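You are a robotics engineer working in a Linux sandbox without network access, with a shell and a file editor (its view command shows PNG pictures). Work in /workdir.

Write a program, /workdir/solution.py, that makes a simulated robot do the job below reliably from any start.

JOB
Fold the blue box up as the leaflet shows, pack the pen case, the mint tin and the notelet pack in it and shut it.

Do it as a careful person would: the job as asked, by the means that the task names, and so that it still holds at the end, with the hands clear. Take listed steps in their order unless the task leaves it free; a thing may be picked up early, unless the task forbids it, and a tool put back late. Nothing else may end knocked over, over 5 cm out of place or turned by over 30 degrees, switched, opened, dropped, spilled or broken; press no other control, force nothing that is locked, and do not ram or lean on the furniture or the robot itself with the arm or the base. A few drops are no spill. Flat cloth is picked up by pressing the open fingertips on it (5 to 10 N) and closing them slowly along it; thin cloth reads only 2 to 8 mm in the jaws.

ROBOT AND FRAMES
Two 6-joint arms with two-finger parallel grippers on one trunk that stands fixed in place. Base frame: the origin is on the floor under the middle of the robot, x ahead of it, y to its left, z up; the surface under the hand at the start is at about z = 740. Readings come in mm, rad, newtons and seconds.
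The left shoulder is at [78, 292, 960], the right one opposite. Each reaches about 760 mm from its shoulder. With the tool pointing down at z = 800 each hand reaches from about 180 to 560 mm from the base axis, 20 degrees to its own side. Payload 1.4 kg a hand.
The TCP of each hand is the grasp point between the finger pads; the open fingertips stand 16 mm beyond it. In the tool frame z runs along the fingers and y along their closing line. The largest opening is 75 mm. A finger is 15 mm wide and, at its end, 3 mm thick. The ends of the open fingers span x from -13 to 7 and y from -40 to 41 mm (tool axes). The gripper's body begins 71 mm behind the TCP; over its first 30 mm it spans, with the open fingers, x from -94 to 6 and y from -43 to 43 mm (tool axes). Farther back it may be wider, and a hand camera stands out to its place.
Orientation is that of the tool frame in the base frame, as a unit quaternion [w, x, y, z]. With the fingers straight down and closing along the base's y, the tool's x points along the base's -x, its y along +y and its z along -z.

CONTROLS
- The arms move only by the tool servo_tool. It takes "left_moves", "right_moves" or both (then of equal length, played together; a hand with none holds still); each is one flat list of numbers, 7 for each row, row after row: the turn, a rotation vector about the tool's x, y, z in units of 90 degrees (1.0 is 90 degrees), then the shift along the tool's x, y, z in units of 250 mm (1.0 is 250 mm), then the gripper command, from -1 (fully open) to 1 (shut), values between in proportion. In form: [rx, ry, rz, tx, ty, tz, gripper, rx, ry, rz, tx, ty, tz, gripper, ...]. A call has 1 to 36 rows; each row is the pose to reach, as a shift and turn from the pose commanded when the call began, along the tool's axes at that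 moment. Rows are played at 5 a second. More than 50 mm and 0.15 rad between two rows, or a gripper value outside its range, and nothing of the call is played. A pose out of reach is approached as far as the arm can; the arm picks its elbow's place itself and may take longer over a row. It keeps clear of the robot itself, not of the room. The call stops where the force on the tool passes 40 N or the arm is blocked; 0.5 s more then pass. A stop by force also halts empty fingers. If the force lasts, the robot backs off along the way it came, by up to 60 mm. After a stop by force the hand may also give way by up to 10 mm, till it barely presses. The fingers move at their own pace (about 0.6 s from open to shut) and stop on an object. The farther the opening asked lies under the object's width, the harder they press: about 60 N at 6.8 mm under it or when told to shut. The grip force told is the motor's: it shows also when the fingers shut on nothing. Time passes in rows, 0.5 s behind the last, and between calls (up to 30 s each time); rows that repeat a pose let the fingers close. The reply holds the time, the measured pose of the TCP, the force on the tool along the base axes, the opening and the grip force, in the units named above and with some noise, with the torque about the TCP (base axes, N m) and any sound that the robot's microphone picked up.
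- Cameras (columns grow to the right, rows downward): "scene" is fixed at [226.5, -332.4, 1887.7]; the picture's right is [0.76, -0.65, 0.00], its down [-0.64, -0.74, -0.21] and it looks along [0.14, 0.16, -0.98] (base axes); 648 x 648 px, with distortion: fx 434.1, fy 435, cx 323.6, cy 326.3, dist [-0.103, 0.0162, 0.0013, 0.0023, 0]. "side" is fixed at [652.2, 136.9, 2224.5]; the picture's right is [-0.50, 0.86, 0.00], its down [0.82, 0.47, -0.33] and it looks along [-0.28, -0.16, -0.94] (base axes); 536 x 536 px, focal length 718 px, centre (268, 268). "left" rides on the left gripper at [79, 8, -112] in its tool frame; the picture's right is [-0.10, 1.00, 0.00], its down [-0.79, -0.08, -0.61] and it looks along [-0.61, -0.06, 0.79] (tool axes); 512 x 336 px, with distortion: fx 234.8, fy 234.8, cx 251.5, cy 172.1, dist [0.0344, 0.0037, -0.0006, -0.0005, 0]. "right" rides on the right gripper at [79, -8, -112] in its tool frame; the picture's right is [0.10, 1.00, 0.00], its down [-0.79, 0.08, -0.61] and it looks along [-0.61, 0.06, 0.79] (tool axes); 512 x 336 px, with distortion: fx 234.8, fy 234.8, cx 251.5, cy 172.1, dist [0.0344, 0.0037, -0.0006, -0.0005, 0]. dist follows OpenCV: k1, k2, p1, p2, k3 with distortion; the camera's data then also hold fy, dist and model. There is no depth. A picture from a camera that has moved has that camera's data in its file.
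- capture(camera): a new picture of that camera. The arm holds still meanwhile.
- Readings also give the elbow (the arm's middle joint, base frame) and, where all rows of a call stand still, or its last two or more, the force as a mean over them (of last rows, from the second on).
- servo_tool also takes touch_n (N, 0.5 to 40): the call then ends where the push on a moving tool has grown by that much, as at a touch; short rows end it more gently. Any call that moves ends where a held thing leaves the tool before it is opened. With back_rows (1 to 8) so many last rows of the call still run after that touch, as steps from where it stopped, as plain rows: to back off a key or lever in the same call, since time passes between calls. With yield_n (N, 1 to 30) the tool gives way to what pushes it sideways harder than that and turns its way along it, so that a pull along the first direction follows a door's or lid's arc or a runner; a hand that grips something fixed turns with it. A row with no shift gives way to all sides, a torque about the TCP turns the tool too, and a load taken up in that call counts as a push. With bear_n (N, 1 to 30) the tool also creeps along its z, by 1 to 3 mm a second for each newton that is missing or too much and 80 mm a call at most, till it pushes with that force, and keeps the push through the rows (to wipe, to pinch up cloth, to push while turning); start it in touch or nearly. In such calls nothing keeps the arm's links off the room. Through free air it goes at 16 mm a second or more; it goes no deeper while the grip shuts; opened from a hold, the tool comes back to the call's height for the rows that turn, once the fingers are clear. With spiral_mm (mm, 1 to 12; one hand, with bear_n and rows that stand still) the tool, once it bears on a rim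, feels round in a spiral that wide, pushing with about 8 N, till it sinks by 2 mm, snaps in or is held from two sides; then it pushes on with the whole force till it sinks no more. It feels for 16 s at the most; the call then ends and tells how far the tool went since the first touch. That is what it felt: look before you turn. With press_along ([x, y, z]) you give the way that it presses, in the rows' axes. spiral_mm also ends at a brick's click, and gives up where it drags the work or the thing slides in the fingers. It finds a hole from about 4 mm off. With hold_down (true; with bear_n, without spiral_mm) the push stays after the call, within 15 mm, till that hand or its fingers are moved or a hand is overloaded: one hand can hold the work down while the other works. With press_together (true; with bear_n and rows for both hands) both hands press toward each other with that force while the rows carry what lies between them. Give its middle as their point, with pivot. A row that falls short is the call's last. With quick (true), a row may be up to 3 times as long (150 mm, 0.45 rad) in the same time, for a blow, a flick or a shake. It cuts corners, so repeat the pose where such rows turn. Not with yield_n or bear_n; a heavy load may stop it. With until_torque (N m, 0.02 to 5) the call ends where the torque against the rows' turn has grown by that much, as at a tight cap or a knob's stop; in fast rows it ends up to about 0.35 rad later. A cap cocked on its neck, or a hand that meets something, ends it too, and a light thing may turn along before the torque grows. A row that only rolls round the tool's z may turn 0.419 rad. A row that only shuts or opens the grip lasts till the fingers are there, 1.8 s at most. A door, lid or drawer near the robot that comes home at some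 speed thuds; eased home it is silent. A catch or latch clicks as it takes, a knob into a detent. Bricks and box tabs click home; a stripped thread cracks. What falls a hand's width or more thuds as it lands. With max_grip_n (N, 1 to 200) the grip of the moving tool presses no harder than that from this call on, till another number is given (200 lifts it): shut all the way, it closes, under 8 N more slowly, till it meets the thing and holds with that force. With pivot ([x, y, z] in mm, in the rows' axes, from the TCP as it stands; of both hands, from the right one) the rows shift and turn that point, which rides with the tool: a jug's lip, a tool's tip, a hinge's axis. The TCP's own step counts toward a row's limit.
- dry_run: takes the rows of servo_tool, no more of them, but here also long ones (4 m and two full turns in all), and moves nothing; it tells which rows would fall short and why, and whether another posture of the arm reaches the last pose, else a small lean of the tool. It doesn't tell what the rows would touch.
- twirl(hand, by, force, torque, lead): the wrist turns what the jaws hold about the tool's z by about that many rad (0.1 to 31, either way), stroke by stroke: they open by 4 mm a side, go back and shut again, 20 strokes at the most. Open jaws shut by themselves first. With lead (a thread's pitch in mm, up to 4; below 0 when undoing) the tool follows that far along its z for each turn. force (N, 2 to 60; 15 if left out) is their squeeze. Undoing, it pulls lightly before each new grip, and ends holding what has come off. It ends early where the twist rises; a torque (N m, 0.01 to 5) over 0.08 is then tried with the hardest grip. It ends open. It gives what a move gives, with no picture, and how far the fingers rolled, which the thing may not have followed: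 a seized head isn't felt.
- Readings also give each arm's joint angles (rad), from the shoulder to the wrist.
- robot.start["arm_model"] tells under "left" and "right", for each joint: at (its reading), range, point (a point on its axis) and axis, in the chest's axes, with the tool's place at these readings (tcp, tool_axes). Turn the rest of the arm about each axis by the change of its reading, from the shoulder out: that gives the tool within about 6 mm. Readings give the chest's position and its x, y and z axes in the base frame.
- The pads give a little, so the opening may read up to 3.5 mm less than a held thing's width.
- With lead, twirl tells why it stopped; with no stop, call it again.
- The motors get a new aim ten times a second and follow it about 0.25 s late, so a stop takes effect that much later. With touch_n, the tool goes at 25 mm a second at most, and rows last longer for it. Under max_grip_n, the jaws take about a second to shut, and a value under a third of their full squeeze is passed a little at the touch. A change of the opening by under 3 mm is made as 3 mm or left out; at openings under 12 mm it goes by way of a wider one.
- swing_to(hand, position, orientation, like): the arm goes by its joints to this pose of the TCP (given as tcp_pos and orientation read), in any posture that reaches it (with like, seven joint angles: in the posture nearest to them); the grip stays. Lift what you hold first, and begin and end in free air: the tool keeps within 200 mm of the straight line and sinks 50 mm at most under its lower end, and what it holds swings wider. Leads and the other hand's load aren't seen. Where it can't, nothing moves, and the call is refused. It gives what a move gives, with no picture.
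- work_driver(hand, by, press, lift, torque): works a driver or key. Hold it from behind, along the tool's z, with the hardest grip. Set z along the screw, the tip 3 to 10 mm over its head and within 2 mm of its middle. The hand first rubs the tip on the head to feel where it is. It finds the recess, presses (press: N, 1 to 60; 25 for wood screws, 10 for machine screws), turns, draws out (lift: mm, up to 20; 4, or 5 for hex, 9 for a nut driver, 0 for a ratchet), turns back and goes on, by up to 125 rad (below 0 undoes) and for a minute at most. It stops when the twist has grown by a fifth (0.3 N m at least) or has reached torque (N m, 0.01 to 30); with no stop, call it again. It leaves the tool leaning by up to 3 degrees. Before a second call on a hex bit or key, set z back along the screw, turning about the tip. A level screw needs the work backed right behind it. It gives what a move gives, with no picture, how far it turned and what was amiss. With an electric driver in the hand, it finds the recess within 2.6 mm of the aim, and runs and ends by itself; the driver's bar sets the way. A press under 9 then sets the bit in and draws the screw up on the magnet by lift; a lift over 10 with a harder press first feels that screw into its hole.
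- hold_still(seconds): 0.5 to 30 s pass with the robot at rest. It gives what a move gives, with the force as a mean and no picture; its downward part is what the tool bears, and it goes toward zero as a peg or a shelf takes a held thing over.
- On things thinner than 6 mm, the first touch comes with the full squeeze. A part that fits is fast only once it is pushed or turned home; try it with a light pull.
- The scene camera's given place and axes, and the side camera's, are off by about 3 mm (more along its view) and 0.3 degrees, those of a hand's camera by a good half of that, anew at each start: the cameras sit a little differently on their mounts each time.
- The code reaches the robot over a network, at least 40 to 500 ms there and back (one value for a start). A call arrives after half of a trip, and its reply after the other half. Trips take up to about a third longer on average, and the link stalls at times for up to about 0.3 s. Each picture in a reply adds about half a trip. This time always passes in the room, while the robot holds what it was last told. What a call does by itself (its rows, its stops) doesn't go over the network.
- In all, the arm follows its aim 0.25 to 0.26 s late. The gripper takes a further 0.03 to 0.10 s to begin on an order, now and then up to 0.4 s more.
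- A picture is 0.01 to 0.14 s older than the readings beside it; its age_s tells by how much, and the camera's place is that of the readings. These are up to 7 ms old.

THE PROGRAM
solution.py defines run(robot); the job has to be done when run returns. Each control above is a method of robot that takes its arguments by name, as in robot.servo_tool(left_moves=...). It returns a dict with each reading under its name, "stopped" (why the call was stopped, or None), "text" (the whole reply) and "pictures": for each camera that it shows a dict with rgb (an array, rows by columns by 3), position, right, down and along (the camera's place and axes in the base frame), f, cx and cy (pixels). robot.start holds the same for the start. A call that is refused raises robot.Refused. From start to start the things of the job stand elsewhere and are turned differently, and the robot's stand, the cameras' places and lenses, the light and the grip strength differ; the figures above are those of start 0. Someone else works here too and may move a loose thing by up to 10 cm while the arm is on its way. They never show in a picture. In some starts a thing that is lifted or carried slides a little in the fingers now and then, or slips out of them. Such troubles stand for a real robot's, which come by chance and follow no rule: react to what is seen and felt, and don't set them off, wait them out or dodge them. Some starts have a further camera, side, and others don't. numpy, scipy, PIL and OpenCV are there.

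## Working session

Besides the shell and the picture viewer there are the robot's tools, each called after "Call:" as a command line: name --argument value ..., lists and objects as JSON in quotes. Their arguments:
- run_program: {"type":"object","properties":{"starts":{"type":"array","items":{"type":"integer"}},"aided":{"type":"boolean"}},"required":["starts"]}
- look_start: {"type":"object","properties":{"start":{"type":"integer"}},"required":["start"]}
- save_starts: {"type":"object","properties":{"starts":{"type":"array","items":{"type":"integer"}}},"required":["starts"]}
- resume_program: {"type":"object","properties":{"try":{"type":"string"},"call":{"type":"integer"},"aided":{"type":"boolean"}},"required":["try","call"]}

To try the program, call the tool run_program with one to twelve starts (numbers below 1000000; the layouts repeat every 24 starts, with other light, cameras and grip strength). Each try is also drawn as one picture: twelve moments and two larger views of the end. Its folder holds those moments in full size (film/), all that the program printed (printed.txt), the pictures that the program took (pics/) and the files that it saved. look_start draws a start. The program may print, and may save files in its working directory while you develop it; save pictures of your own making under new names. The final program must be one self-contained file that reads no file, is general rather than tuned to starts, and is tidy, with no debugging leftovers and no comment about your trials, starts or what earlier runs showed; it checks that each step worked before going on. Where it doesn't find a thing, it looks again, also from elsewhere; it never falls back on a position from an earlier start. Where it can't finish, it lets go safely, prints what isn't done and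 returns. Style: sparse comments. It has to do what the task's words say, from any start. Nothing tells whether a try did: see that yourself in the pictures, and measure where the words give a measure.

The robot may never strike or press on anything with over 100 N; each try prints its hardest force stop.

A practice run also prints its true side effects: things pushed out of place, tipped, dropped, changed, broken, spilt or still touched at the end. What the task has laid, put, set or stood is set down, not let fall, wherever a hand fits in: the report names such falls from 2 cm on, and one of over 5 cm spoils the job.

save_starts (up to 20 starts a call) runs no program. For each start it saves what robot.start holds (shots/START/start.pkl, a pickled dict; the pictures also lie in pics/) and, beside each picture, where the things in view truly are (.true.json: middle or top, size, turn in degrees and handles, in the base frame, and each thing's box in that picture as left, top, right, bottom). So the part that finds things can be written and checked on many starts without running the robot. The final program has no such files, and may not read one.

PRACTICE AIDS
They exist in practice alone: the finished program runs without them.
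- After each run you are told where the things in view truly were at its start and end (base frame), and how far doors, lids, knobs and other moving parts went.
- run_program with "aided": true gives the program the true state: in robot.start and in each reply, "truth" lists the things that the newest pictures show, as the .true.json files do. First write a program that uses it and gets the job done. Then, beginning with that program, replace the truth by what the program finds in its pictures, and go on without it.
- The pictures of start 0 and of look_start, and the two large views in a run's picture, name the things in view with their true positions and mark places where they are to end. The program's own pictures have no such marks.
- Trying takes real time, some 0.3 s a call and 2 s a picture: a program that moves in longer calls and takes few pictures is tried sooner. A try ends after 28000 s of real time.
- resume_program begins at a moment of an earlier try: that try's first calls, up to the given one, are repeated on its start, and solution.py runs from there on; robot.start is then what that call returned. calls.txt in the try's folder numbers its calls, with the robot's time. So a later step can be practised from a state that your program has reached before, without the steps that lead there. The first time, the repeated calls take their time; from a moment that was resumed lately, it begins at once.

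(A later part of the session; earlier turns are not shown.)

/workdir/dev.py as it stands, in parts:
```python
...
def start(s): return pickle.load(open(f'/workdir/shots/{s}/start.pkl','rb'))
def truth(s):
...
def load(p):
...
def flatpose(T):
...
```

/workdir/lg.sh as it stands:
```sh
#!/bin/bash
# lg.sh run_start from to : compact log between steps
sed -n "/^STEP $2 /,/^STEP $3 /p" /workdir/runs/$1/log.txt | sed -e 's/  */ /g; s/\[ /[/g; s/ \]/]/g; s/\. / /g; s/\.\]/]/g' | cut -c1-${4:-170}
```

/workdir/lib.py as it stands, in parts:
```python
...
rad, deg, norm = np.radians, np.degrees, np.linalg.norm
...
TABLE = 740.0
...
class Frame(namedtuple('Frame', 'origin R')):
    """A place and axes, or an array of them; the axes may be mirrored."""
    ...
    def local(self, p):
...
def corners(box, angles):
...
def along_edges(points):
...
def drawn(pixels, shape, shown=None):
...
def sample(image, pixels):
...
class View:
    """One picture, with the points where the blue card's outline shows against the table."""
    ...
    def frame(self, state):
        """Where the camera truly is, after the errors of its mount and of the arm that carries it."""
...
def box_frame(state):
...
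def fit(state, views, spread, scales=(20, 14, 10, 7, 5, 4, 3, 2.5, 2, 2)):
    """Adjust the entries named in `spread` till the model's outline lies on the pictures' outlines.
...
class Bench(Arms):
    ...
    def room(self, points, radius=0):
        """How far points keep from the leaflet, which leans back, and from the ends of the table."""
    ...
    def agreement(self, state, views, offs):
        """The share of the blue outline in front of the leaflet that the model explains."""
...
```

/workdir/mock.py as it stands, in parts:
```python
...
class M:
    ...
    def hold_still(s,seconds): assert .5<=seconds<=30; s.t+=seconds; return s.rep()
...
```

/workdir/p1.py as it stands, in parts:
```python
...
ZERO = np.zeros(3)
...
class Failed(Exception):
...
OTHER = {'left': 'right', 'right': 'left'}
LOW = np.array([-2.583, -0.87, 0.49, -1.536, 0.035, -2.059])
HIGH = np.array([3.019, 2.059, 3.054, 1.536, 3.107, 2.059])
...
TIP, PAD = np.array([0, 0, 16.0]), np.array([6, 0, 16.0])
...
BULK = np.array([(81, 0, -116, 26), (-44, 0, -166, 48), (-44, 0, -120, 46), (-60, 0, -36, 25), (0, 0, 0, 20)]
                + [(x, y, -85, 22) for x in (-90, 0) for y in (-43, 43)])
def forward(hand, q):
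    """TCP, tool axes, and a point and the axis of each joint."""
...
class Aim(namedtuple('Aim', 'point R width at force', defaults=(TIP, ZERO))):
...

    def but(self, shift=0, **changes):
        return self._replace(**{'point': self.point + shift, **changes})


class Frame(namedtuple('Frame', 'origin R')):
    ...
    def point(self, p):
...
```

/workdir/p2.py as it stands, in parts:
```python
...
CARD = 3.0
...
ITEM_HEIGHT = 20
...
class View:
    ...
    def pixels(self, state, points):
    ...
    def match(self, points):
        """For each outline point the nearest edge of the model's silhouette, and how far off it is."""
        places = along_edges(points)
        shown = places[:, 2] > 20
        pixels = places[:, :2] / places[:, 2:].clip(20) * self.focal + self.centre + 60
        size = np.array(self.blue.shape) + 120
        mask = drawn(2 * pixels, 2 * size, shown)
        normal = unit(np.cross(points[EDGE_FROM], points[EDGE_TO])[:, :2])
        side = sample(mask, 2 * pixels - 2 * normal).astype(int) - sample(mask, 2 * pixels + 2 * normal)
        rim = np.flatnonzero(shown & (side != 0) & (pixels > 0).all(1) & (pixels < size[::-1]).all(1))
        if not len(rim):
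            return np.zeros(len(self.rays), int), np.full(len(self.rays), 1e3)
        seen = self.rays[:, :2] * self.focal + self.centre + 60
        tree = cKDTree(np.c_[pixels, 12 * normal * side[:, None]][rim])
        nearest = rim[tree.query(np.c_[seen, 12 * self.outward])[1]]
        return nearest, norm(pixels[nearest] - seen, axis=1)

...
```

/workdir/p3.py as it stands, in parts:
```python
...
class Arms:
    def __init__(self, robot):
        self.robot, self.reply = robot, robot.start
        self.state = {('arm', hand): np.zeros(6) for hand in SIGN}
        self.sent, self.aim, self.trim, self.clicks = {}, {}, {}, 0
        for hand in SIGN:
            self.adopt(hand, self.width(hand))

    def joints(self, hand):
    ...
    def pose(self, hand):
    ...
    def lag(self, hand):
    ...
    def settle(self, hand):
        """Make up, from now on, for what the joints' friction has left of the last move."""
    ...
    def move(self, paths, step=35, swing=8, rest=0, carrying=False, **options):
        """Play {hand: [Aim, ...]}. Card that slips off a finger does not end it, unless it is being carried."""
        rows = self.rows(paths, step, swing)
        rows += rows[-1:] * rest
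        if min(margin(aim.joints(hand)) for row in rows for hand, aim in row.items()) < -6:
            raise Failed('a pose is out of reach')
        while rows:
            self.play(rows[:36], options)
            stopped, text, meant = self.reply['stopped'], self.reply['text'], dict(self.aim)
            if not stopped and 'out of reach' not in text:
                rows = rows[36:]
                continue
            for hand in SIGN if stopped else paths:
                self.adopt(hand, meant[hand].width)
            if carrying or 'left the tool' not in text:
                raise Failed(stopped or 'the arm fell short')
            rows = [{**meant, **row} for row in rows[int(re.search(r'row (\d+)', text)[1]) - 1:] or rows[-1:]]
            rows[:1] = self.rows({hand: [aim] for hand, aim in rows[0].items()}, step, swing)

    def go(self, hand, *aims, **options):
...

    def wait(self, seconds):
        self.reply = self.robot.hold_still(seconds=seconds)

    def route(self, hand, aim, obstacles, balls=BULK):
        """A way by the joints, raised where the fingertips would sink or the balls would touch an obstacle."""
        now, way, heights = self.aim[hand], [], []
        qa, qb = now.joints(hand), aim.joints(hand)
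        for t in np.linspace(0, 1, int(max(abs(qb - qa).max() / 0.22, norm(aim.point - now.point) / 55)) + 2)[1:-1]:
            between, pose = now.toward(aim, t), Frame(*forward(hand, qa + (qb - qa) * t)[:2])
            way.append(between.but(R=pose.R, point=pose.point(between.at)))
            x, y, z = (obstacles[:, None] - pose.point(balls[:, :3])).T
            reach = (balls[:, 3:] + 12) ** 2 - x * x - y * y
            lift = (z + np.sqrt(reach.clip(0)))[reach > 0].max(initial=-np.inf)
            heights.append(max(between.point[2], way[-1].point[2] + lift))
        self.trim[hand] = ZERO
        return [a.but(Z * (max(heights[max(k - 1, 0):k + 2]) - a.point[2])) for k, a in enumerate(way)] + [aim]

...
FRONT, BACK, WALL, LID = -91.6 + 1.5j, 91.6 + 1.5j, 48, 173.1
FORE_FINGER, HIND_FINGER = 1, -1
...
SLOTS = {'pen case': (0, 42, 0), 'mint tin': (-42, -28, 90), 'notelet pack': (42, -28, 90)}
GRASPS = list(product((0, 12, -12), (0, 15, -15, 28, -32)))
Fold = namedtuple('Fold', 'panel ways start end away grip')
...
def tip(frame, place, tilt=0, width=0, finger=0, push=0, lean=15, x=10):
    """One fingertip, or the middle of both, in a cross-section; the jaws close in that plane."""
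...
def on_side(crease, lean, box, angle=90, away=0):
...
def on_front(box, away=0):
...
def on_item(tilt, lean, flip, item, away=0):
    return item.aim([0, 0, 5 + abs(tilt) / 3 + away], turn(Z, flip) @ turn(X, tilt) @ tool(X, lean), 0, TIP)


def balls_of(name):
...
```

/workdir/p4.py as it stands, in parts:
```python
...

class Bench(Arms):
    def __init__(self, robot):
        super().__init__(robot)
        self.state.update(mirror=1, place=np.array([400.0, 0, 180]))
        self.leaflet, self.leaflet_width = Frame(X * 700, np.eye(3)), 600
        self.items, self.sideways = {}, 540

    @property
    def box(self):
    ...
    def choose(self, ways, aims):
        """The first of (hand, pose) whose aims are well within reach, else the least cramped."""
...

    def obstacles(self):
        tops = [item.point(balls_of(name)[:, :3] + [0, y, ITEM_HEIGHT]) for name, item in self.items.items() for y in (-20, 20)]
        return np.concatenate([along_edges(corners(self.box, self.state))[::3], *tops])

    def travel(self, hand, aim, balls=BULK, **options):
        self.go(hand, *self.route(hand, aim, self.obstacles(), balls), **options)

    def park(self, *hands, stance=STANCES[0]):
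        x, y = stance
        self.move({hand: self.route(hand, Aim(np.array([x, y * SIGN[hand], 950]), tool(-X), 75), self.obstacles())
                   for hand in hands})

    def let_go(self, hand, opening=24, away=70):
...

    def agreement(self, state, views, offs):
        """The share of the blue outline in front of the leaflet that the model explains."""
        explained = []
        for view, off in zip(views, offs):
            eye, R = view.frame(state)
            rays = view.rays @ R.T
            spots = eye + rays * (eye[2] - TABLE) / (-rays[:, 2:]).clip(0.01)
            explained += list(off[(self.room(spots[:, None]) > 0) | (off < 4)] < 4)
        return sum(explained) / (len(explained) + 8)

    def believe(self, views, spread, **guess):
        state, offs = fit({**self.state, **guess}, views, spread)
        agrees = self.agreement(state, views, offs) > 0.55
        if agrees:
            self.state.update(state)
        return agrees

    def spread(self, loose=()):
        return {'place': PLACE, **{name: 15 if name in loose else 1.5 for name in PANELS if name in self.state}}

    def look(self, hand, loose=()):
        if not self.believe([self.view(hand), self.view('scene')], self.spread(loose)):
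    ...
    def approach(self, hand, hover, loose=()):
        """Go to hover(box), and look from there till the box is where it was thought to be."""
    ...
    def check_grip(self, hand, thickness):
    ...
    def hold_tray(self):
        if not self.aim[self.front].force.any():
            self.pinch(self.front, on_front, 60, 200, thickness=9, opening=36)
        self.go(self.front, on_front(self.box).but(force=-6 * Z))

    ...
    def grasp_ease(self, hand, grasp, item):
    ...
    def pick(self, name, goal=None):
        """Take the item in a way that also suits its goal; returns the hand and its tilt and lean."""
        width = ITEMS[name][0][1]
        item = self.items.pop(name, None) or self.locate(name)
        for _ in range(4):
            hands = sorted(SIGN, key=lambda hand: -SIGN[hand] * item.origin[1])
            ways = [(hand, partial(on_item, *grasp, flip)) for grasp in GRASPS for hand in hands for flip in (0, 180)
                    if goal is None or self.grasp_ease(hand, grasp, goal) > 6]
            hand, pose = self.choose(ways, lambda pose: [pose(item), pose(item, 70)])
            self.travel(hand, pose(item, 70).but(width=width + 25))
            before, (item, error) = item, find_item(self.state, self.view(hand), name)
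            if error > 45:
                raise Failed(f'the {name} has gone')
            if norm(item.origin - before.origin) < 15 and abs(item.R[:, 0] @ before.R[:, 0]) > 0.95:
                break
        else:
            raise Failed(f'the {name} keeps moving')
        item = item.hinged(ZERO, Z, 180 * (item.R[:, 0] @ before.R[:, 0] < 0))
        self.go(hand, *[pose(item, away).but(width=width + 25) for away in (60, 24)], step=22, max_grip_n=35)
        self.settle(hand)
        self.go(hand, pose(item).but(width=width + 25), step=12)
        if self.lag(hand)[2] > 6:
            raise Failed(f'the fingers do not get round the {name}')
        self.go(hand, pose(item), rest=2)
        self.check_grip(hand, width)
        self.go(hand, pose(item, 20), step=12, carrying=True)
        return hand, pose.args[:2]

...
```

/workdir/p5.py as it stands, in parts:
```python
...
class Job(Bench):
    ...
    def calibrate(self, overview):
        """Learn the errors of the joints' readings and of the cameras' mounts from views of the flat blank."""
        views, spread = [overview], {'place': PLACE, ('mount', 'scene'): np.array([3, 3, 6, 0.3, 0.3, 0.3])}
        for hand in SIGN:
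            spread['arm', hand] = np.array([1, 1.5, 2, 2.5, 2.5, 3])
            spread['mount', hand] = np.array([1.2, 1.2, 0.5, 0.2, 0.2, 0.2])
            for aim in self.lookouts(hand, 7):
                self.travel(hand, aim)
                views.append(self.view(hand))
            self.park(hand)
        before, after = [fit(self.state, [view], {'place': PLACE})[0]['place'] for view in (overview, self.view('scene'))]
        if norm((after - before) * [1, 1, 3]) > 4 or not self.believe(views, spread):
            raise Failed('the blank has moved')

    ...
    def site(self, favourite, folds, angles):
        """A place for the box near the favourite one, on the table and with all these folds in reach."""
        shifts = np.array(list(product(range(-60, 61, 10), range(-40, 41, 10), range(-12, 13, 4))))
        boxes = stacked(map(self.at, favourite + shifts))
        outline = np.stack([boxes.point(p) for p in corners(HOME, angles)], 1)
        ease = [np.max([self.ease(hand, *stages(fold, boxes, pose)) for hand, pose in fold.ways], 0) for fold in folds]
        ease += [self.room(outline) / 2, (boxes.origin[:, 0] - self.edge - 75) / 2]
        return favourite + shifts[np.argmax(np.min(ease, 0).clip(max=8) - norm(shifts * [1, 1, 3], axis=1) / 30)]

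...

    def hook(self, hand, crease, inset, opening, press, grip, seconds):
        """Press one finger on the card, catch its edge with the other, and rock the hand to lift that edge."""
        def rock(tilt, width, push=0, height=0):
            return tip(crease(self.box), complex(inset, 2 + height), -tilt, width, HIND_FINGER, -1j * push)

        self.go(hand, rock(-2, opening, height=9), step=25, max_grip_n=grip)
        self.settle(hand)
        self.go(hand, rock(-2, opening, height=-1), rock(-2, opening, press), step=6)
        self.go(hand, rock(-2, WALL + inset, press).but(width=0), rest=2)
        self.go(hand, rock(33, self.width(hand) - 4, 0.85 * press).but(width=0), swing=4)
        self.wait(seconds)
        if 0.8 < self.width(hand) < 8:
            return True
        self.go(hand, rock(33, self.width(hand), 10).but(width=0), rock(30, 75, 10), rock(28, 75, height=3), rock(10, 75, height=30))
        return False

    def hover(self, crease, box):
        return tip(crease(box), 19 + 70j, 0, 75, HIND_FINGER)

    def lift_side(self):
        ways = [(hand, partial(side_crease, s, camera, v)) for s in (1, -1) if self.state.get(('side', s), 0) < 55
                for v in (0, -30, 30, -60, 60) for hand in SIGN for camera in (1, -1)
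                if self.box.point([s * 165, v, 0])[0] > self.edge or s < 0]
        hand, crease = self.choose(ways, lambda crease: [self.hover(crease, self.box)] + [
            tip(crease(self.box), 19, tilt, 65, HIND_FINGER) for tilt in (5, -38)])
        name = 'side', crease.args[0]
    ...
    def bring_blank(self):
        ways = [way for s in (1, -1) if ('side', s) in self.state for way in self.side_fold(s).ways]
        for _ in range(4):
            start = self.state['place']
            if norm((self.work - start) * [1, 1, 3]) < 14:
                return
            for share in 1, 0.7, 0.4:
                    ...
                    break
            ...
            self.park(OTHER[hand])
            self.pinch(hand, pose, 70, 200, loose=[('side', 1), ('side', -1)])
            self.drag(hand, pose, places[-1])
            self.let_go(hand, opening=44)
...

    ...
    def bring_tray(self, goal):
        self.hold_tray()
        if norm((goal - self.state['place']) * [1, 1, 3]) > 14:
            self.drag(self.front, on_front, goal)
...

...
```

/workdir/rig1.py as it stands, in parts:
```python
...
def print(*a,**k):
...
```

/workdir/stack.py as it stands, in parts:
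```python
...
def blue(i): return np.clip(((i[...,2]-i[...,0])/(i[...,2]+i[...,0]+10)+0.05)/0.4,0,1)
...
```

```bash
cd /workdir && ./lg.sh 043_start0 7 12 200 | head -70; ls runs/043_start0; grep -n "leant" runs/043_start*/log.txt | cut -c1-250
```

```text
STEP 7 lift the other side call 144 t 218 real 324
 look 0.73 147 [389.6 7.6 174.5] err [-1.1 2.1 0.3]
 149 hook r at [-78.3 36.5 17.3] lag [-1.9 -1.2 6.3] F [-2 -2 1] w 73.3 0
 150 hook r at [-73.4 40.7 -2.9] lag [3.1 3.1 -4.9] F [-1 -1 26] w 73.3 0
 151 hook r at [-75.5 40.4 -2.5] lag [1 2.7 -4.5] F [-1 -1 27] w 66.9 16
 !! 152 ['right hand out of reach, approached as far as the arm can: row 8 (row 8: the arm would meet the other arm; short by 6.0 mm and 0.052 rad)', 'the right forearm leant on something, up to 5 N']
FAILED 152 the arm fell short ['lift_side', 'hook', 'go', 'move', 'move']
 true 155 [389.2 7.6 174.5] s-=36
 !! 159 ['right hand out of reach, approached as far as the arm can: row 2 (row 2: the arm would meet the other arm; short by 25.0 mm and 0.0 rad)', 'stopped in row 3 (right hand): the arm was blocked
 !! 160 ['left hand out of reach, approached as far as the arm can: row 1 (row 1: the arm would meet the other arm; short by 15.0 mm and 0.07 rad)']
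 look 0.84 165 [388 6.9 174.4] err [-1.4 1.2 0.2]
 look 0.72 168 [388 7 174.5] err [-1.4 2.1 0.4] s-=16
 170 hook r at [-79.3 40.6 11.3] lag [9.8 3 0.3] F [9 5 2] w 65.6 0
 171 hook r at [-83.2 41.4 -0.3] lag [5.9 3.8 -2.3] F [4 0 21] w 65.3 0
 172 hook r at [-94.9 40.5 -0.6] lag [-5.7 3 -2.6] F [-4 -3 21] w 44.5 21
 173 hook r at [-97 38 0.7] lag [-7.9 0.4 -1.3] F [-3 -2 16] w 39.7 20
 true 176 [390 6.8 175.1] s-=55
 177 hook r at [-84.1 39.2 26.5] lag [2.5 0.7 -5.5] F [6 3 1] w 74.9 0
 look 0.73 180 [383 6.2 175.4] err [-1.7 2.7 0.2] s-=28(23)
 182 hook r at [-76.2 42.5 5.5] lag [12.5 5.3 -5.5] F [6 4 0] w 65.9 0
 183 hook r at [-85 39.6 -0.1] lag [3.7 2.4 -2.1] F [0 -2 19] w 65.6 0
 184 hook r at [-89.7 37.4 0] lag [-0.9 0.3 -2] F [4 2 20] w 38.1 19
 185 hook r at [-81.2 36 -8.3] lag [7.5 -1.1 -10.3] F [-3 0 14] w 5.4 7
 true 188 [384.8 6.2 175.2] s-=118
 189 lift_side r at [-91.7 32.4 5.6] lag [-1.4 -4.7 -0.1] F [-1 0 0] w 2.6 21
 true 192 [379.2 8.2 175.2]
 193 lift_side r at [-93.7 37.1 5.4] lag [4.8 -1.5 -1.1] F [5 4 1] w 2.6 20
STEP 8 fold a side up call 195 t 298 real 456
 look 0.89 199 [375 9 175.5] err [-2 2.8 0.3] s-=69
 201 pinch r at [108.6 12.4 27] lag [9.9 4.6 3.5] F [0 0 2] w 56.0 0
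 202 pinch r at [101.3 7.7 15.3] lag [2.7 -0.1 -0.2] F [1 0 0] w 1.9 60
 203 crease r at [80.9 5.8 12.1] lag [-5.8 -2 3.4] F [6 3 8] w 2.6 59
 !! 204 ['the right forearm leant on something, up to 8 N']
 true 206 [381 15.2 175.8] s+=145 e++=-20 e+-=-19
 !! 207 ['the right forearm leant on something, up to 8 N']
 207 crease r at [108.3 16.4 10.4] lag [3.3 2.5 -5.1] F [-2 -1 0] w 25.9 0
 208 crease r at [108.8 15.8 80.2] lag [-0.1 1.9 -5.2] F [1 0 -2] w 25.9 0
STEP 9 fold a side up call 208 t 324 real 501
 look 0.75 212 [373 10.6 175] err [-3.1 0.2 0.5] s+=86 e+-=-8(0)
 214 pinch l at [-90.8 -61 27.4] lag [2.2 -5.4 3.9] F [-1 0 2] w 57.0 0
 215 pinch l at [-90.6 -56 16.4] lag [2.3 -0.3 0.9] F [0 -1 1] w 1.9 60
 216 crease l at [-80.9 -52.5 8.8] lag [0 3.1 0.1] F [-1 -1 12] w 3.5 60
 true 219 [371 7.8 174.3] e++=-8 s-=148 e-+=-28 e--=-28
 220 crease l at [-93.7 -59.3 15] lag [1.1 0.4 -0.5] F [3 -2 0] w 25.9 0
 221 crease l at [-96.2 -58.7 77.7] lag [2.5 1.1 -7.6] F [5 -3 -2] w 25.9 0
STEP 10 fold an ear in call 221 t 354 real 552
 look 0.69 225 [373 5.6 175] err [-2.2 -0.1 0.7] e++=-8(0) e+-=-8(0) s-=88 e--=-12(0)
 227 hold_down l at [15.6 -122 14.8] lag [1.9 -2.4 3.8] F [-1 0 2] w 0.0 45
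 228 hold_down l at [19.9 -126 0] lag [6.2 -6.4 -3] F [1 1 14] w 0.0 46
 look 0.60 231 [373 5.6 175] err [-1.9 2.8 0.4] e++=-8(0) e+-=-8(0) e--=-12(0)
 233 pinch r at [92.1 117.4 37.3] lag [8.2 5.2 5.3] F [0 -1 2] w 55.0 0
 234 pinch r at [84.7 114.1 22.1] lag [0.8 1.9 -1.9] F [0 1 0] w 2.2 30
 235 crease r at [83.8 56.9 22] lag [-0.4 -3.3 -2] F [-2 -2 1] w 2.2 31
 true 239 [370.2 5 174] s+=92 e++=151 e-+=-13
 240 crease r at [67.1 88.1 19.4] lag [2.2 0.5 -4.6] F [-1 -2 0] w 26.2 0
 241 crease r at [67.9 89.7 78.3] lag [3 2 -5.7] F [-2 -3 -2] w 26.2 0
STEP 11 fold an ear in call 241 t 392 real 616
 look 0.53 244 [370.2 5 174] err [0.9 3.4 1.3] s+=86 e+-=-8(0) e-+=-13(0) e--=-12(0)
FAILED 244 the box does not look as it should ['fold_ear', 'crease', 'pinch', 'approach', 'look']
 true 247 [370.2 5 174]
 look 0.78 257 [371 8 173.8] err [-1.3 1.2 0.2] e++=90 e+-=-8(0) e-+=-13(-0)
 look 0.72 261 [371 8 173.9] err [-2.4 -1.5 0.4] e+-=-8(0) e--=-12(0)
 263 hold_down l at [13 -120.8 14.5] lag [-0.1 -2.6 3.5] F [3 -1 2] w 0.0 42
 264 hold_down l at [17.5 -124.3 0.5] lag [4.4 -6.2 -2.5] F [-1 0 14] w 0.0 42
 look 0.54 267 [371 8 173.9] err [-2.4 -1.5 0.4] e+-=-8(0) e-+=-13(-0) e--=-12(0)
FAILED 267 the box does not look as it should ['fold_ear', 'crease', 'pinch', 'approach', 'look']
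 true 270 [371 8 173.9]
 look 0.78 280 [372 10 173.8] err [-1.8 1.4 0] e+-=-8(0) e-+=-13(-0)
 look 0.72 284 [372 10.2 173.8] err [-2.5 -0.7 0.4] e+-=-8(0) e--=-12(0)
 286 hold_down l at [13 -123 16.2] lag [-0.3 -4 5.2] F [3 0 2] w 0.0 45
calls.txt
film
film.png
log.txt
looks.pkl
pics
printed.txt
solution.py
states.pkl
runs/043_start0/log.txt:83:  !! 152 ['right hand out of reach, approached as far as the arm can: row 8 (row 8: the arm would meet the other arm; short by 6.0 mm and 0.052 rad)', 'the right forearm leant on something, up to 5 N']
runs/043_start0/log.txt:110:  !! 204 ['the right forearm leant on something, up to 8 N']
runs/043_start0/log.txt:112:  !! 207 ['the right forearm leant on something, up to 8 N']
runs/043_start13/log.txt:80:  !! 142 ['the right forearm leant on something, up to 5 N']
runs/043_start13/log.txt:81:  !! 143 ['the left forearm leant on something, up to 4 N']
runs/043_start13/log.txt:118:  !! 214 ['the right forearm leant on something, up to 6 N']
runs/043_start13/log.txt:120:  !! 217 ['the right forearm leant on something, up to 6 N']
```

```bash
cd /workdir && ls runs/043_start0/pics | grep -E "^(20[3-7]|21[7-9]|24[2-7])" ; cat mos.py; cat runs/043_start0/printed.txt | head -30
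```

```text
203_right.json
203_right.png
204_scene.json
204_scene.png
217_right.json
217_right.png
244_side.json
244_side.png
245_left.json
245_left.png
import sys,cv2,numpy as np
out,cols,sc=sys.argv[1],int(sys.argv[2]),float(sys.argv[3]); fs=sys.argv[4:]
ims=[cv2.imread(f) for f in fs]
ims=[cv2.resize(i,None,fx=sc,fy=sc,interpolation=cv2.INTER_AREA if sc<1 else cv2.INTER_CUBIC) for i in ims]
H=max(i.shape[0] for i in ims);W=max(i.shape[1] for i in ims)
o=np.zeros((H*((len(ims)+cols-1)//cols),W*cols,3),np.uint8)
for k,i in enumerate(ims):
    cv2.putText(i,fs[k].split('/')[-1][:-4],(3,14),0,0.45,(0,255,255),1)
    o[k//cols*H:k//cols*H+i.shape[0],k%cols*W:k%cols*W+i.shape[1]]=i
cv2.imwrite(out,o)
```

```bash
cd /workdir && ls runs/043_start0/pics | grep png | sed -n 55,80p | tr '\n' ' '; python3 - <<'E'
import cv2,glob
fs=sorted(glob.glob('runs/043_start0/pics/20[0-4]_s*.png'));print(fs)
im=cv2.imread('runs/043_start0/pics/202_side.png'); print(im.shape)
cv2.imwrite('/tmp/a.png',cv2.resize(im[180:400,200:440],None,fx=3.5,fy=3.5,interpolation=cv2.INTER_CUBIC))
E
```

```text
148_side.png 149_left.png 150_right.png 157_left.png 158_scene.png 165_left.png 166_scene.png 168_right.png 169_scene.png 175_side.png 176_left.png 177_right.png 186_scene.png 188_scene.png 190_right.png 191_scene.png 198_side.png 199_right.png 203_right.png 204_scene.png 211_side.png 212_right.png 216_side.png 217_right.png 223_right.png 224_scene.png ['runs/043_start0/pics/204_scene.png'][ WARN:0@0.014] global loadsave.cpp:275 findDecoder imread_('runs/043_start0/pics/202_side.png'): can't open/read file: check file path/integrity
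Traceback (most recent call last):
  File "<stdin>", line 3, in <module>
AttributeError: 'NoneType' object has no attribute 'shape'
```

View /tmp/a.png

```text
The path /tmp/a.png does not exist. Please provide a valid path.
```

```bash
cd /workdir && python3 - <<'E'
import cv2,glob,numpy as np
o=[]
for n in ('198','211'):
    im=cv2.imread('runs/043_start0/pics/%s_side.png'%n)
    o.append(cv2.resize(im[200:420,170:390],None,fx=3,fy=3,interpolation=cv2.INTER_CUBIC))
cv2.imwrite('/tmp/a.png',np.hstack(o))
E
```

```text
(no output)
```

View /tmp/a.png

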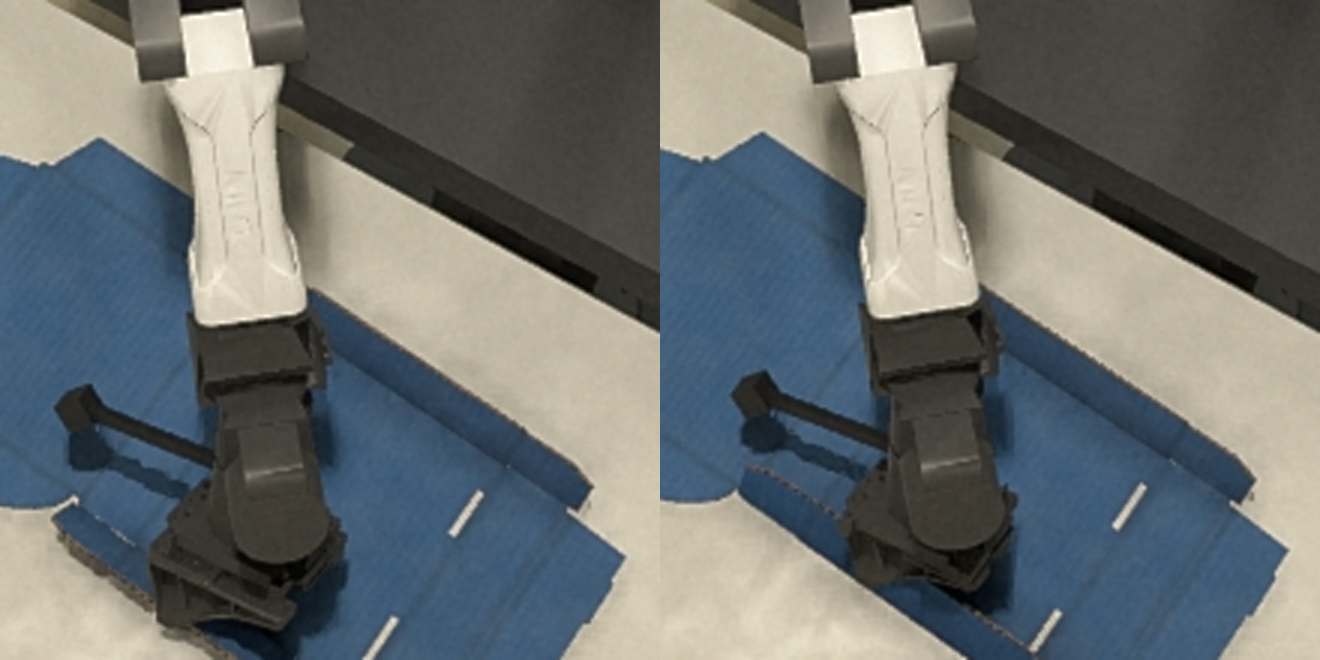

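```bash
cd /workdir && sed -n 200,208p runs/043_start0/calls.txt | cut -c1-150; ls runs/043_start0/pics | grep png | sed -n 81,90p | tr '\n' ' '; python3 - <<'E'
import cv2,glob,numpy as np
fs=[f for f in sorted(glob.glob('runs/043_start0/pics/2[2-5]*_side.png'))];print(fs)
o=[]
for f in fs[:2]:
    im=cv2.imread(f)
    o.append(cv2.resize(im[200:420,170:390],None,fx=3,fy=3,interpolation=cv2.INTER_CUBIC))
cv2.imwrite('/tmp/a.png',np.hstack(o))
E
```

```text
200 303.9 s servo_tool
201 305.2 s servo_tool
202 307.5 s servo_tool
203 310.8 s servo_tool
204 319.5 s hold_still
205 319.7 s capture
206 319.9 s capture
207 323.5 s servo_tool
208 324.8 s servo_tool
231_side.png 232_right.png 237_left.png 238_scene.png 244_side.png 245_left.png 251_left.png 252_scene.png 257_right.png 258_scene.png ['runs/043_start0/pics/231_side.png', 'runs/043_start0/pics/244_side.png']
```

View /tmp/a.png

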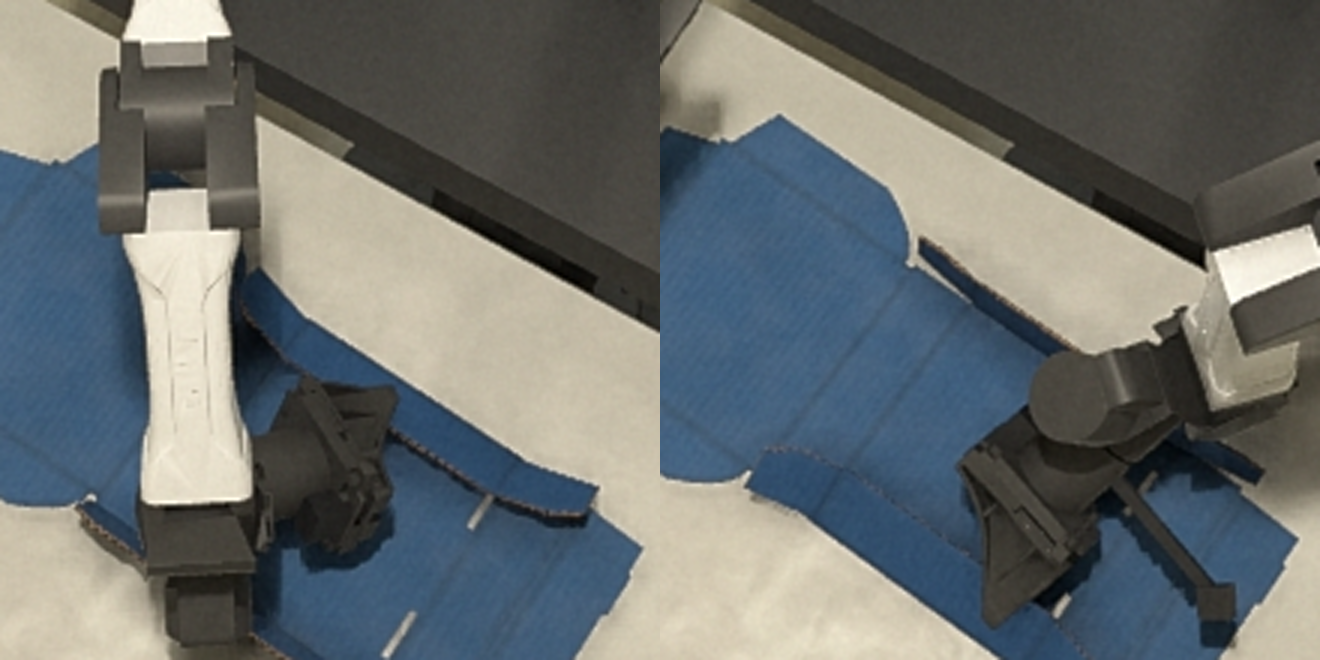

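```bash
cd /workdir && cat > ag.py <<'E'
import pickle,sys,glob,numpy as np,cv2
import lib
from lib import *
np.set_printoptions(precision=1,suppress=True,linewidth=200)
def looks(run):
    f=open('runs/%s/looks.pkl'%run,'rb')
    while 1:
        try: yield pickle.load(f)
        except EOFError: return
def views(recs): return [View(c,{**p,'rgb':cv2.imdecode(p['rgb'],1)},j) for n,c,p,j in recs]
def bench(run):
    d=pickle.loads(pickle.load(open('runs/%s/states.pkl'%run,'rb'))[2][1]); b=Bench.__new__(Bench); b.__dict__.update(d); b.leaflet=Frame(*b.leaflet); return b
def counts(b,state,vs,offs):
    out=[]
    for view,off in zip(vs,offs):
        eye,R=view.frame(state); rays=view.rays@R.T
        spots=eye+rays*(eye[2]-TABLE)/(-rays[:,2:]).clip(0.01)
        ok=b.room(spots[:,None])>0
        places=along_edges(view.frame(state).local(corners(box_frame(state),state)))
        pix=places[:,:2]/places[:,2:].clip(20)*view.focal+view.centre+60
        mask=drawn(pix,np.array(view.blue.shape)+120,places[:,2]>20)
        ins=sample(mask,view.rays[:,:2]*view.focal+view.centre+60)>0
        out.append(((off<4).sum(),(ok&(off>=4)&ins).sum(),(ok&(off>=4)&~ins).sum()))
    return np.array(out)
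if __name__=='__main__':
  rng=np.random.default_rng(0)
  for run in sys.argv[1:]:
    b=bench(run); L=list(looks(run))
    for n,st,sp,recs,t in L[:1]+L[2::3]:
        vs=views(recs); s,offs=fit(st,vs,sp); c=counts(b,s,vs,offs); line='%s %d ok %.2f %.2f %s |'%(run[-7:],n,b.agreement(s,vs,offs),c[:,0].sum()/(c[:,[0,2]].sum()+8),c.ravel())
        for k in range(2):
            a=rng.uniform(0,6.28); d=rng.uniform(30,100)
            s2,offs=fit({**st,'place':st['place']+[d*np.cos(a),d*np.sin(a),rng.normal()*8]},vs,sp); c=counts(b,s2,vs,offs)
            line+=' e%.0f %.2f %.2f;'%(norm((s2['place']-s['place'])*[1,1,3]),b.agreement(s2,vs,offs),c[:,0].sum()/(c[:,[0,2]].sum()+8))
        print(line)
E
timeout 550 python3 ag.py 043_start0 043_start13 043_start9
```

```text
_start0 4 ok 0.83 0.97 [144  42   0 138   6   0] | e0 0.83 0.97; e0 0.83 0.97;
_start0 52 ok 0.88 0.94 [  0   4   0 137   6   0] | e1 0.88 0.94; e0 0.88 0.94;
_start0 89 ok 0.80 0.97 [ 86  30   0 146  19   0] | e32 0.45 0.71; e0 0.80 0.97;
_start0 136 ok 0.80 0.96 [ 97  22   1 103  20   0] | e0 0.80 0.96; e6 0.79 0.96;
_start0 165 ok 0.84 0.97 [122  35   0 118   4   0] | e0 0.84 0.97; e0 0.84 0.97;
_start0 199 ok 0.89 0.97 [106   9   0 128  11   0] | e0 0.89 0.97; e0 0.89 0.97;
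_start0 231 ok 0.60 0.89 [123 118  21 116  15   0] | e2 0.60 0.90; e1 0.61 0.89;
_start0 261 ok 0.72 0.90 [138  56  20 103  10   0] | e0 0.72 0.90; e0 0.72 0.90;
_start0 284 ok 0.72 0.90 [137  54  20 102  11   0] | e3 0.70 0.90; e51 0.33 0.62;
_start0 307 ok 0.71 0.89 [141  59  21 102  12   0] | e0 0.71 0.89; e0 0.71 0.89;
start13 4 ok 0.93 0.98 [168  20   0 221   1   0] | e0 0.93 0.98; e0 0.93 0.98;
start13 55 ok 0.91 0.92 [ 15   0  12 216   2   0] | e0 0.92 0.93; e36 0.24 0.38;
start13 91 ok 0.68 0.95 [ 82  93   7 190  21   0] | e0 0.68 0.95; e82 0.19 0.33;
start13 130 ok 0.82 0.95 [ 74  30   5 181  13   0] | e0 0.82 0.95; e0 0.82 0.95;
start13 154 ok 0.66 0.88 [ 95  18  23 149  78   1] | e0 0.66 0.88; e1 0.66 0.89;
start13 197 ok 0.71 0.94 [ 75  51   4 127  21   0] | e24 0.33 0.63; e14 0.53 0.77;
start13 222 ok 0.70 0.91 [114  17  17 154  73   1] | e36 0.28 0.50; e36 0.40 0.70;
start13 254 ok 0.64 0.92 [103  66  14 136  49   0] | e43 0.38 0.65; e1 0.64 0.92;
start13 280 ok 0.58 0.86 [ 96  67  25 130  61   3] | e0 0.58 0.86; e55 0.15 0.28;
start13 306 ok 0.64 0.93 [111  63   9 135  58   2] | e38 0.18 0.39; e49 0.17 0.33;
start13 332 ok 0.66 0.94 [126  54   4 131  63   3] | e40 0.21 0.40; e65 0.34 0.55;
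_start9 4 ok 0.97 0.98 [262   1   2 263   2   2] | e0 0.97 0.98; e0 0.97 0.98;
_start9 50 ok 0.92 0.97 [ 30  16   0 263   0   0] | e0 0.92 0.97; e0 0.92 0.97;
_start9 87 ok 0.84 0.96 [134  56   7 247   3   0] | e0 0.84 0.96; e0 0.84 0.96;
_start9 126 ok 0.84 0.96 [119  49   7 247   4   0] | e47 0.17 0.27; e0 0.84 0.96;
_start9 168 ok 0.86 0.97 [ 72  36   0 206   2   0] | e0 0.86 0.97; e0 0.86 0.97;
_start9 203 ok 0.89 0.97 [105   1   1 211  31   0] | e0 0.89 0.97; e0 0.89 0.97;
_start9 237 ok 0.96 0.98 [221   3   0 227   9   0] | e0 0.96 0.98; e0 0.96 0.98;
_start9 260 ok 0.71 0.83 [ 72  36  53 220  24   0] | e1 0.72 0.84; e48 0.22 0.44;
```

```bash
cd /workdir && python3 - <<'E'
import dev,numpy as np
for n in range(24):
    T=dev.truth(n); o,th=dev.flatpose(T); s='%2d box %4d %4d %4d |'%(n,*o,np.degrees(th)%360)
    for k in('pen case','mint tin','notelet pack'):
        c=np.array(T[k]['centre'][:2]); d=c-[60,300*np.sign(c[1])]
        s+=' %4d %4d r%3d rel%3d |'%(*c,np.hypot(*d),(T[k]['yaw']-np.degrees(np.arctan2(d[1],d[0]))+90)%180-90)
    print(s,np.round(T['leaflet']['centre'][:2]) if 'leaflet' in T else [k for k in T if 'box' not in k])
E
```

```text
 0 box  400  -11  161 |  265 -463 r261 rel-55 |  258  321 r199 rel-16 |  460  296 r400 rel 15 | ['pen case', 'mint tin', 'notelet pack']
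 1 box  388   48  188 |  549 -341 r490 rel 43 |  608  300 r548 rel 78 |  484  392 r433 rel-64 | ['pen case', 'mint tin', 'notelet pack']
 2 box  400   21  190 |  242 -396 r205 rel-39 |  248  429 r228 rel 12 |  367  357 r312 rel-76 | ['pen case', 'mint tin', 'notelet pack']
 3 box  389   -6  212 |  391 -467 r370 rel 28 |  556  240 r499 rel 55 |  567  367 r511 rel 85 | ['pen case', 'mint tin', 'notelet pack']
 4 box  423  -95  154 |  474 -534 r475 rel 51 |  572  274 r512 rel 60 |  457  200 r409 rel -5 | ['pen case', 'mint tin', 'notelet pack']
 5 box  516  111  158 |  464 -366 r409 rel-36 |  541  385 r488 rel 72 |  374  408 r332 rel-53 | ['pen case', 'mint tin', 'notelet pack']
 6 box  393   24  160 |  469 -428 r428 rel 29 |  255  281 r195 rel-12 |  546  353 r488 rel 41 | ['pen case', 'mint tin', 'notelet pack']
 7 box  424  -87  168 |  434 -548 r448 rel 78 |  307  336 r249 rel 77 |  422  164 r386 rel 31 | ['pen case', 'mint tin', 'notelet pack']
 8 box  350  -58  169 |  472 -530 r471 rel 49 |  452  183 r409 rel-64 |  306  255 r250 rel-34 | ['pen case', 'mint tin', 'notelet pack']
 9 box  490 -140  352 |  364 -404 r321 rel -8 |  471  363 r415 rel -8 |  483  280 r423 rel-79 | ['pen case', 'mint tin', 'notelet pack']
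10 box  388 -163  358 |  312 -443 r289 rel 24 |  451  451 r419 rel 88 |  189   62 r270 rel 77 | ['pen case', 'mint tin', 'notelet pack']
11 box  401 -122  151 |  530 -421 r485 rel -8 |  262  185 r232 rel -2 |  503  173 r460 rel-63 | ['pen case', 'mint tin', 'notelet pack']
12 box  480  157  151 |  509 -360 r452 rel  2 |  693  402 r641 rel 48 |  437  451 r406 rel-83 | ['pen case', 'mint tin', 'notelet pack']
13 box  423  -58  186 |  368 -504 r369 rel 42 |  483  285 r423 rel 80 |  363  291 r303 rel-57 | ['pen case', 'mint tin', 'notelet pack']
14 box  409   78  186 |  553 -381 r499 rel 35 |  667  364 r610 rel 65 |  354  324 r294 rel 22 | ['pen case', 'mint tin', 'notelet pack']
15 box  481  164  148 |  481 -278 r421 rel 21 |  681  423 r633 rel-59 |  459  441 r423 rel-20 | ['pen case', 'mint tin', 'notelet pack']
16 box  446 -132   31 |  448 -433 r410 rel-84 |  518  213 r466 rel 37 |  564  364 r508 rel 53 | ['pen case', 'mint tin', 'notelet pack']
17 box  430  209  198 |  435 -248 r378 rel-48 |  533  453 r497 rel-86 |  428  473 r406 rel-30 | ['pen case', 'mint tin', 'notelet pack']
18 box  369  -92  216 |  395 -486 r383 rel 42 |  533  162 r492 rel 79 |  486  274 r426 rel 75 | ['pen case', 'mint tin', 'notelet pack']
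19 box  342  -84  172 |  283 -526 r317 rel 74 |  402  199 r356 rel  5 |  232  238 r182 rel 48 | ['pen case', 'mint tin', 'notelet pack']
20 box  263   14  178 |  342 -526 r361 rel 81 |  400  295 r340 rel 35 |  258  317 r198 rel-85 | ['pen case', 'mint tin', 'notelet pack']
21 box  380   83  164 |  489 -388 r437 rel 64 |  587  263 r528 rel-83 |  354  365 r301 rel-31 | ['pen case', 'mint tin', 'notelet pack']
22 box  409  120  174 |  337 -337 r279 rel 77 |  261  372 r213 rel 58 |  405  409 r361 rel-15 | ['pen case', 'mint tin', 'notelet pack']
23 box  441  -51  168 |  441 -552 r456 rel  7 |  522  250 r464 rel 59 |  296  157 r275 rel 72 | ['pen case', 'mint tin', 'notelet pack']
```

```bash
cd /workdir && mkdir -p bak/v1 && cp p?.py dv.py bak/v1/ && cat > ed.py <<'E'
def sub(f,a,b,n=1):
    s=open(f).read(); assert s.count(a)>=1 and (n==0 or s.count(a)==n),(f,a[:60],s.count(a)); open(f,'w').write(s.replace(a,b))
def meth(f,name,new):
    import re
    s=open(f).read(); m=re.search(r'^( *)def %s\(.*?(?=\n+(?:\1def |\1@|class |def |# ---|[A-Z_]+ = )|\Z)'%name,s,re.S|re.M); assert m,name
    open(f,'w').write((s[:m.start()]+new.strip('\n')+s[m.end():]).rstrip('\n')+'\n')
E
python3 - <<'E'
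from ed import *
sub('p2.py','''and how far off it is."""''','''and how far outside it lies."""''')
sub('p2.py','return nearest, norm(pixels[nearest] - seen, axis=1)','return nearest, norm(pixels[nearest] - seen, axis=1) * np.where(sample(mask, 2 * seen), -1, 1)')
sub('p1.py','''    def but(self, shift=0, **changes):''','''    def leant_into_reach(self, hand):
        aim = self
        for _ in range(4):
            aim = aim.but(R=forward(hand, aim.joints(hand).clip(LOW + 0.05, HIGH - 0.05))[1])
        return aim

    def but(self, shift=0, **changes):''')
sub('p3.py','''        return [a.but(Z * (max(heights[max(k - 1, 0):k + 2]) - a.point[2])) for k, a in enumerate(way)] + [aim]''',
'''        return [a.but(Z * (max(heights[max(k - 1, 0):k + 2]) - a.point[2])).leant_into_reach(hand)
                for k, a in enumerate(way)] + [aim]''')
meth('p3.py','adopt','''
    def adopt(self, *hands):
        for hand in hands:
            width = self.aim[hand].width if hand in self.aim else self.width(hand)
            self.sent[hand], self.trim[hand] = self.joints(hand), ZERO
            self.aim[hand] = self.pose(hand).aim(TIP, np.eye(3), width, TIP)
''')
sub('p3.py','''        for hand in SIGN:
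            self.adopt(hand, self.width(hand))
''','''        self.adopt(*SIGN)
''')
sub('p3.py','''            for hand in SIGN if stopped else paths:
                self.adopt(hand, meant[hand].width)
''','''            self.adopt(*(SIGN if stopped else paths))
''')
meth('p3.py','wait','''
    def wait(self, seconds):
        self.reply = self.robot.hold_still(seconds=seconds)
        if self.reply['stopped']:
            self.adopt(*SIGN)
            raise Failed(self.reply['stopped'])
''')
sub('p3.py','(0, 15, -15, 28, -32)','(0, 15, -15, 28, -30, -42)')
sub('p3.py','5 + abs(tilt) / 3 + away]','5 + abs(tilt) / 3 + max(-lean, 0) / 12 + away]')

meth('p4.py','obstacles','''
    def obstacles(self):
        tops = [item.point(balls_of(name)[:, :3] + [0, y, ITEM_HEIGHT]) for name, item in self.items.items() for y in (-20, 20)]
        leaflet = [(0.5 * up, y, 0.87 * up) for up in range(0, 301, 30) for y in np.linspace(-1, 1, 16) * self.leaflet_width]
        return np.concatenate([along_edges(corners(self.box, self.state))[::3], self.leaflet.point(leaflet), *tops])
''')
meth('p4.py','travel','''
    def travel(self, hand, aim, balls=BULK, **options):
        self.go(hand, *self.route(hand, aim, self.obstacles(), balls), **options)
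        if norm(self.lag(hand)) > 40:
            self.adopt(hand)
            raise Failed('the arm does not follow')
''')
meth('p4.py','agreement','''
    def agreement(self, state, views, offs):
        """How much blue outline lies on the model's, against what lies outside it and in front of the leaflet."""
        explained = stray = 0
        for view, off in zip(views, offs):
            eye, R = view.frame(state)
            rays = view.rays @ R.T
            spots = eye + rays * (eye[2] - TABLE) / (-rays[:, 2:]).clip(0.01)
            explained += sum(abs(off) < 4)
            stray += sum((off >= 4) & (self.room(spots[:, None]) > 0))
        return explained / (explained + stray + 8)
''')
meth('p4.py','believe','''
    def believe(self, views, spread, **guess):
        guess = {**self.state, **guess}
        state, offs = fit(guess, views, spread)
        if apart(state['place'], guess['place']) > 15:
            state, offs = fit({**guess, 'place': state['place']}, views, spread)
        agrees = self.agreement(state, views, offs) > 0.7
        if agrees:
            self.state.update(state)
        return agrees
''')
sub('p4.py','''class Bench(Arms):''','''def apart(place, other):
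    return norm((place - other) * [1, 1, 3], axis=-1)


class Bench(Arms):''')
sub('p5.py',"norm((after - before) * [1, 1, 3]) > 4","apart(before, after) > 4")
sub('p5.py',"norm(shifts * [1, 1, 3], axis=1) / 30","apart(shifts, 0) / 30")
sub('p5.py',"norm((self.work - start) * [1, 1, 3]) < 14","apart(self.work, start) < 14")
sub('p5.py',"norm((goal - self.state['place']) * [1, 1, 3]) > 14","apart(goal, self.state['place']) > 14")
meth('p4.py','pinch','''
    def straddle(self, hand, pose, away, force, opening=56, loose=()):
        self.approach(hand, lambda box: pose(box, away=away).but(width=opening), loose)
        self.go(hand, pose(self.box, away=8).but(width=opening), step=22, max_grip_n=force)
        self.settle(hand)
        self.go(hand, pose(self.box).but(width=opening))

    def pinch(self, hand, aim, thickness=CARD):
        self.go(hand, aim, step=10, rest=3)
        self.check_grip(hand, thickness)
''')
sub('p4.py','''            self.pinch(self.front, on_front, 60, 200, thickness=9, opening=36)
''','''            self.straddle(self.front, on_front, 60, 200, opening=36)
            self.pinch(self.front, on_front(self.box), 9)
''')
sub('p4.py','''            ways = [(hand, partial(on_item, *grasp, flip)) for grasp in GRASPS for hand in hands for flip in (0, 180)
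                    if goal is None or self.grasp_ease(hand, grasp, goal) > 6]
''','''            ways = [(hand, partial(on_item, *grasp, flip + skew))
                    for skew, grasp, hand, flip in product((0,) if goal else (0, 25, -25), GRASPS, hands, (0, 180))
                    if goal is None or self.grasp_ease(hand, grasp, goal) > 6]
''')
sub('p5.py','''            self.pinch(hand, pose, 70, 200, loose=[('side', 1), ('side', -1)])
''','''            self.straddle(hand, pose, 70, 200, loose=[('side', 1), ('side', -1)])
            self.pinch(hand, pose(self.box))
''')
meth('p5.py','hook','''
    def hook(self, hand, crease, inset, opening, press, grip, seconds):
        """Press one finger on the card, catch its edge with the other, and rock the hand to lift that edge.

        Returns the opening at which the jaws held the card. Once it is pinched, they keep it.
        """
        def rock(tilt, width, push=0, height=0):
            return tip(crease(self.box), complex(inset, 2 + height), -tilt, width, HIND_FINGER, -1j * push)

        self.go(hand, rock(-2, opening, height=9), step=25, max_grip_n=grip)
        self.settle(hand)
        try:
            self.go(hand, rock(-2, opening, height=-1), rock(-2, opening, press), step=6)
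            self.go(hand, rock(-2, WALL + inset, press).but(width=0), rest=2)
            self.go(hand, rock(33, self.width(hand) - 4, 0.85 * press).but(width=0), swing=4)
            self.wait(seconds)
            held = self.width(hand)
            if not 0.8 < held < 8:
                self.go(hand, rock(33, held, 10).but(width=0), rock(30, 75, 10), rock(28, 75, height=3), rock(10, 75, height=30))
            return held
        except Failed:
            self.go(hand, self.aim[hand].but(40 * Z, force=ZERO), step=15)
            self.let_go(hand, 75, 0)
            return 0
''')
meth('p5.py','lift_side','''
    def lift_side(self, *signs):
        ways = [(hand, partial(side_crease, s, camera, v)) for s in signs for v in (0, -30, 30, -60, 60, -75, 75)
                for hand in SIGN for camera in (1, -1) if self.box.point([s * 165, v, 0])[0] > self.edge]
        hand, crease = self.choose(ways, lambda crease: [self.hover(crease, self.box)] + [
            tip(crease(self.box), 19, tilt, 65, HIND_FINGER) for tilt in (5, -38)])
        name = 'side', crease.args[0]
        self.state.setdefault(name, 0)
        self.park(OTHER[hand])
        for _ in range(8):
            self.approach(hand, partial(self.hover, crease), [name])
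            held = self.hook(hand, crease, *(FLAT_STROKE if self.state[name] < 12 else RAISED_STROKE), seconds=3)
            if 0.8 < held < 8:
                break
            self.state[name] = min(self.state[name] + (15 if held > 8 else 5), 40)
        else:
            raise Failed('its edge does not come up')
        self.state[name] = 68
        self.go(hand, on_side(crease, 15, self.box, 122, -9))
        self.wait(4)
        self.check_grip(hand, CARD)
        self.go(hand, on_side(crease, 15, self.box, 92, -9))
        self.let_go(hand, opening=44, away=80)
''')
E
grep -n "def bring_blank" -A75 p5.py | head -5
```

```text
155:    def bring_blank(self):
156-        ways = [way for s in (1, -1) if ('side', s) in self.state for way in self.side_fold(s).ways]
157-        for _ in range(4):
158-            start = self.state['place']
159-            if apart(self.work, start) < 14:
```

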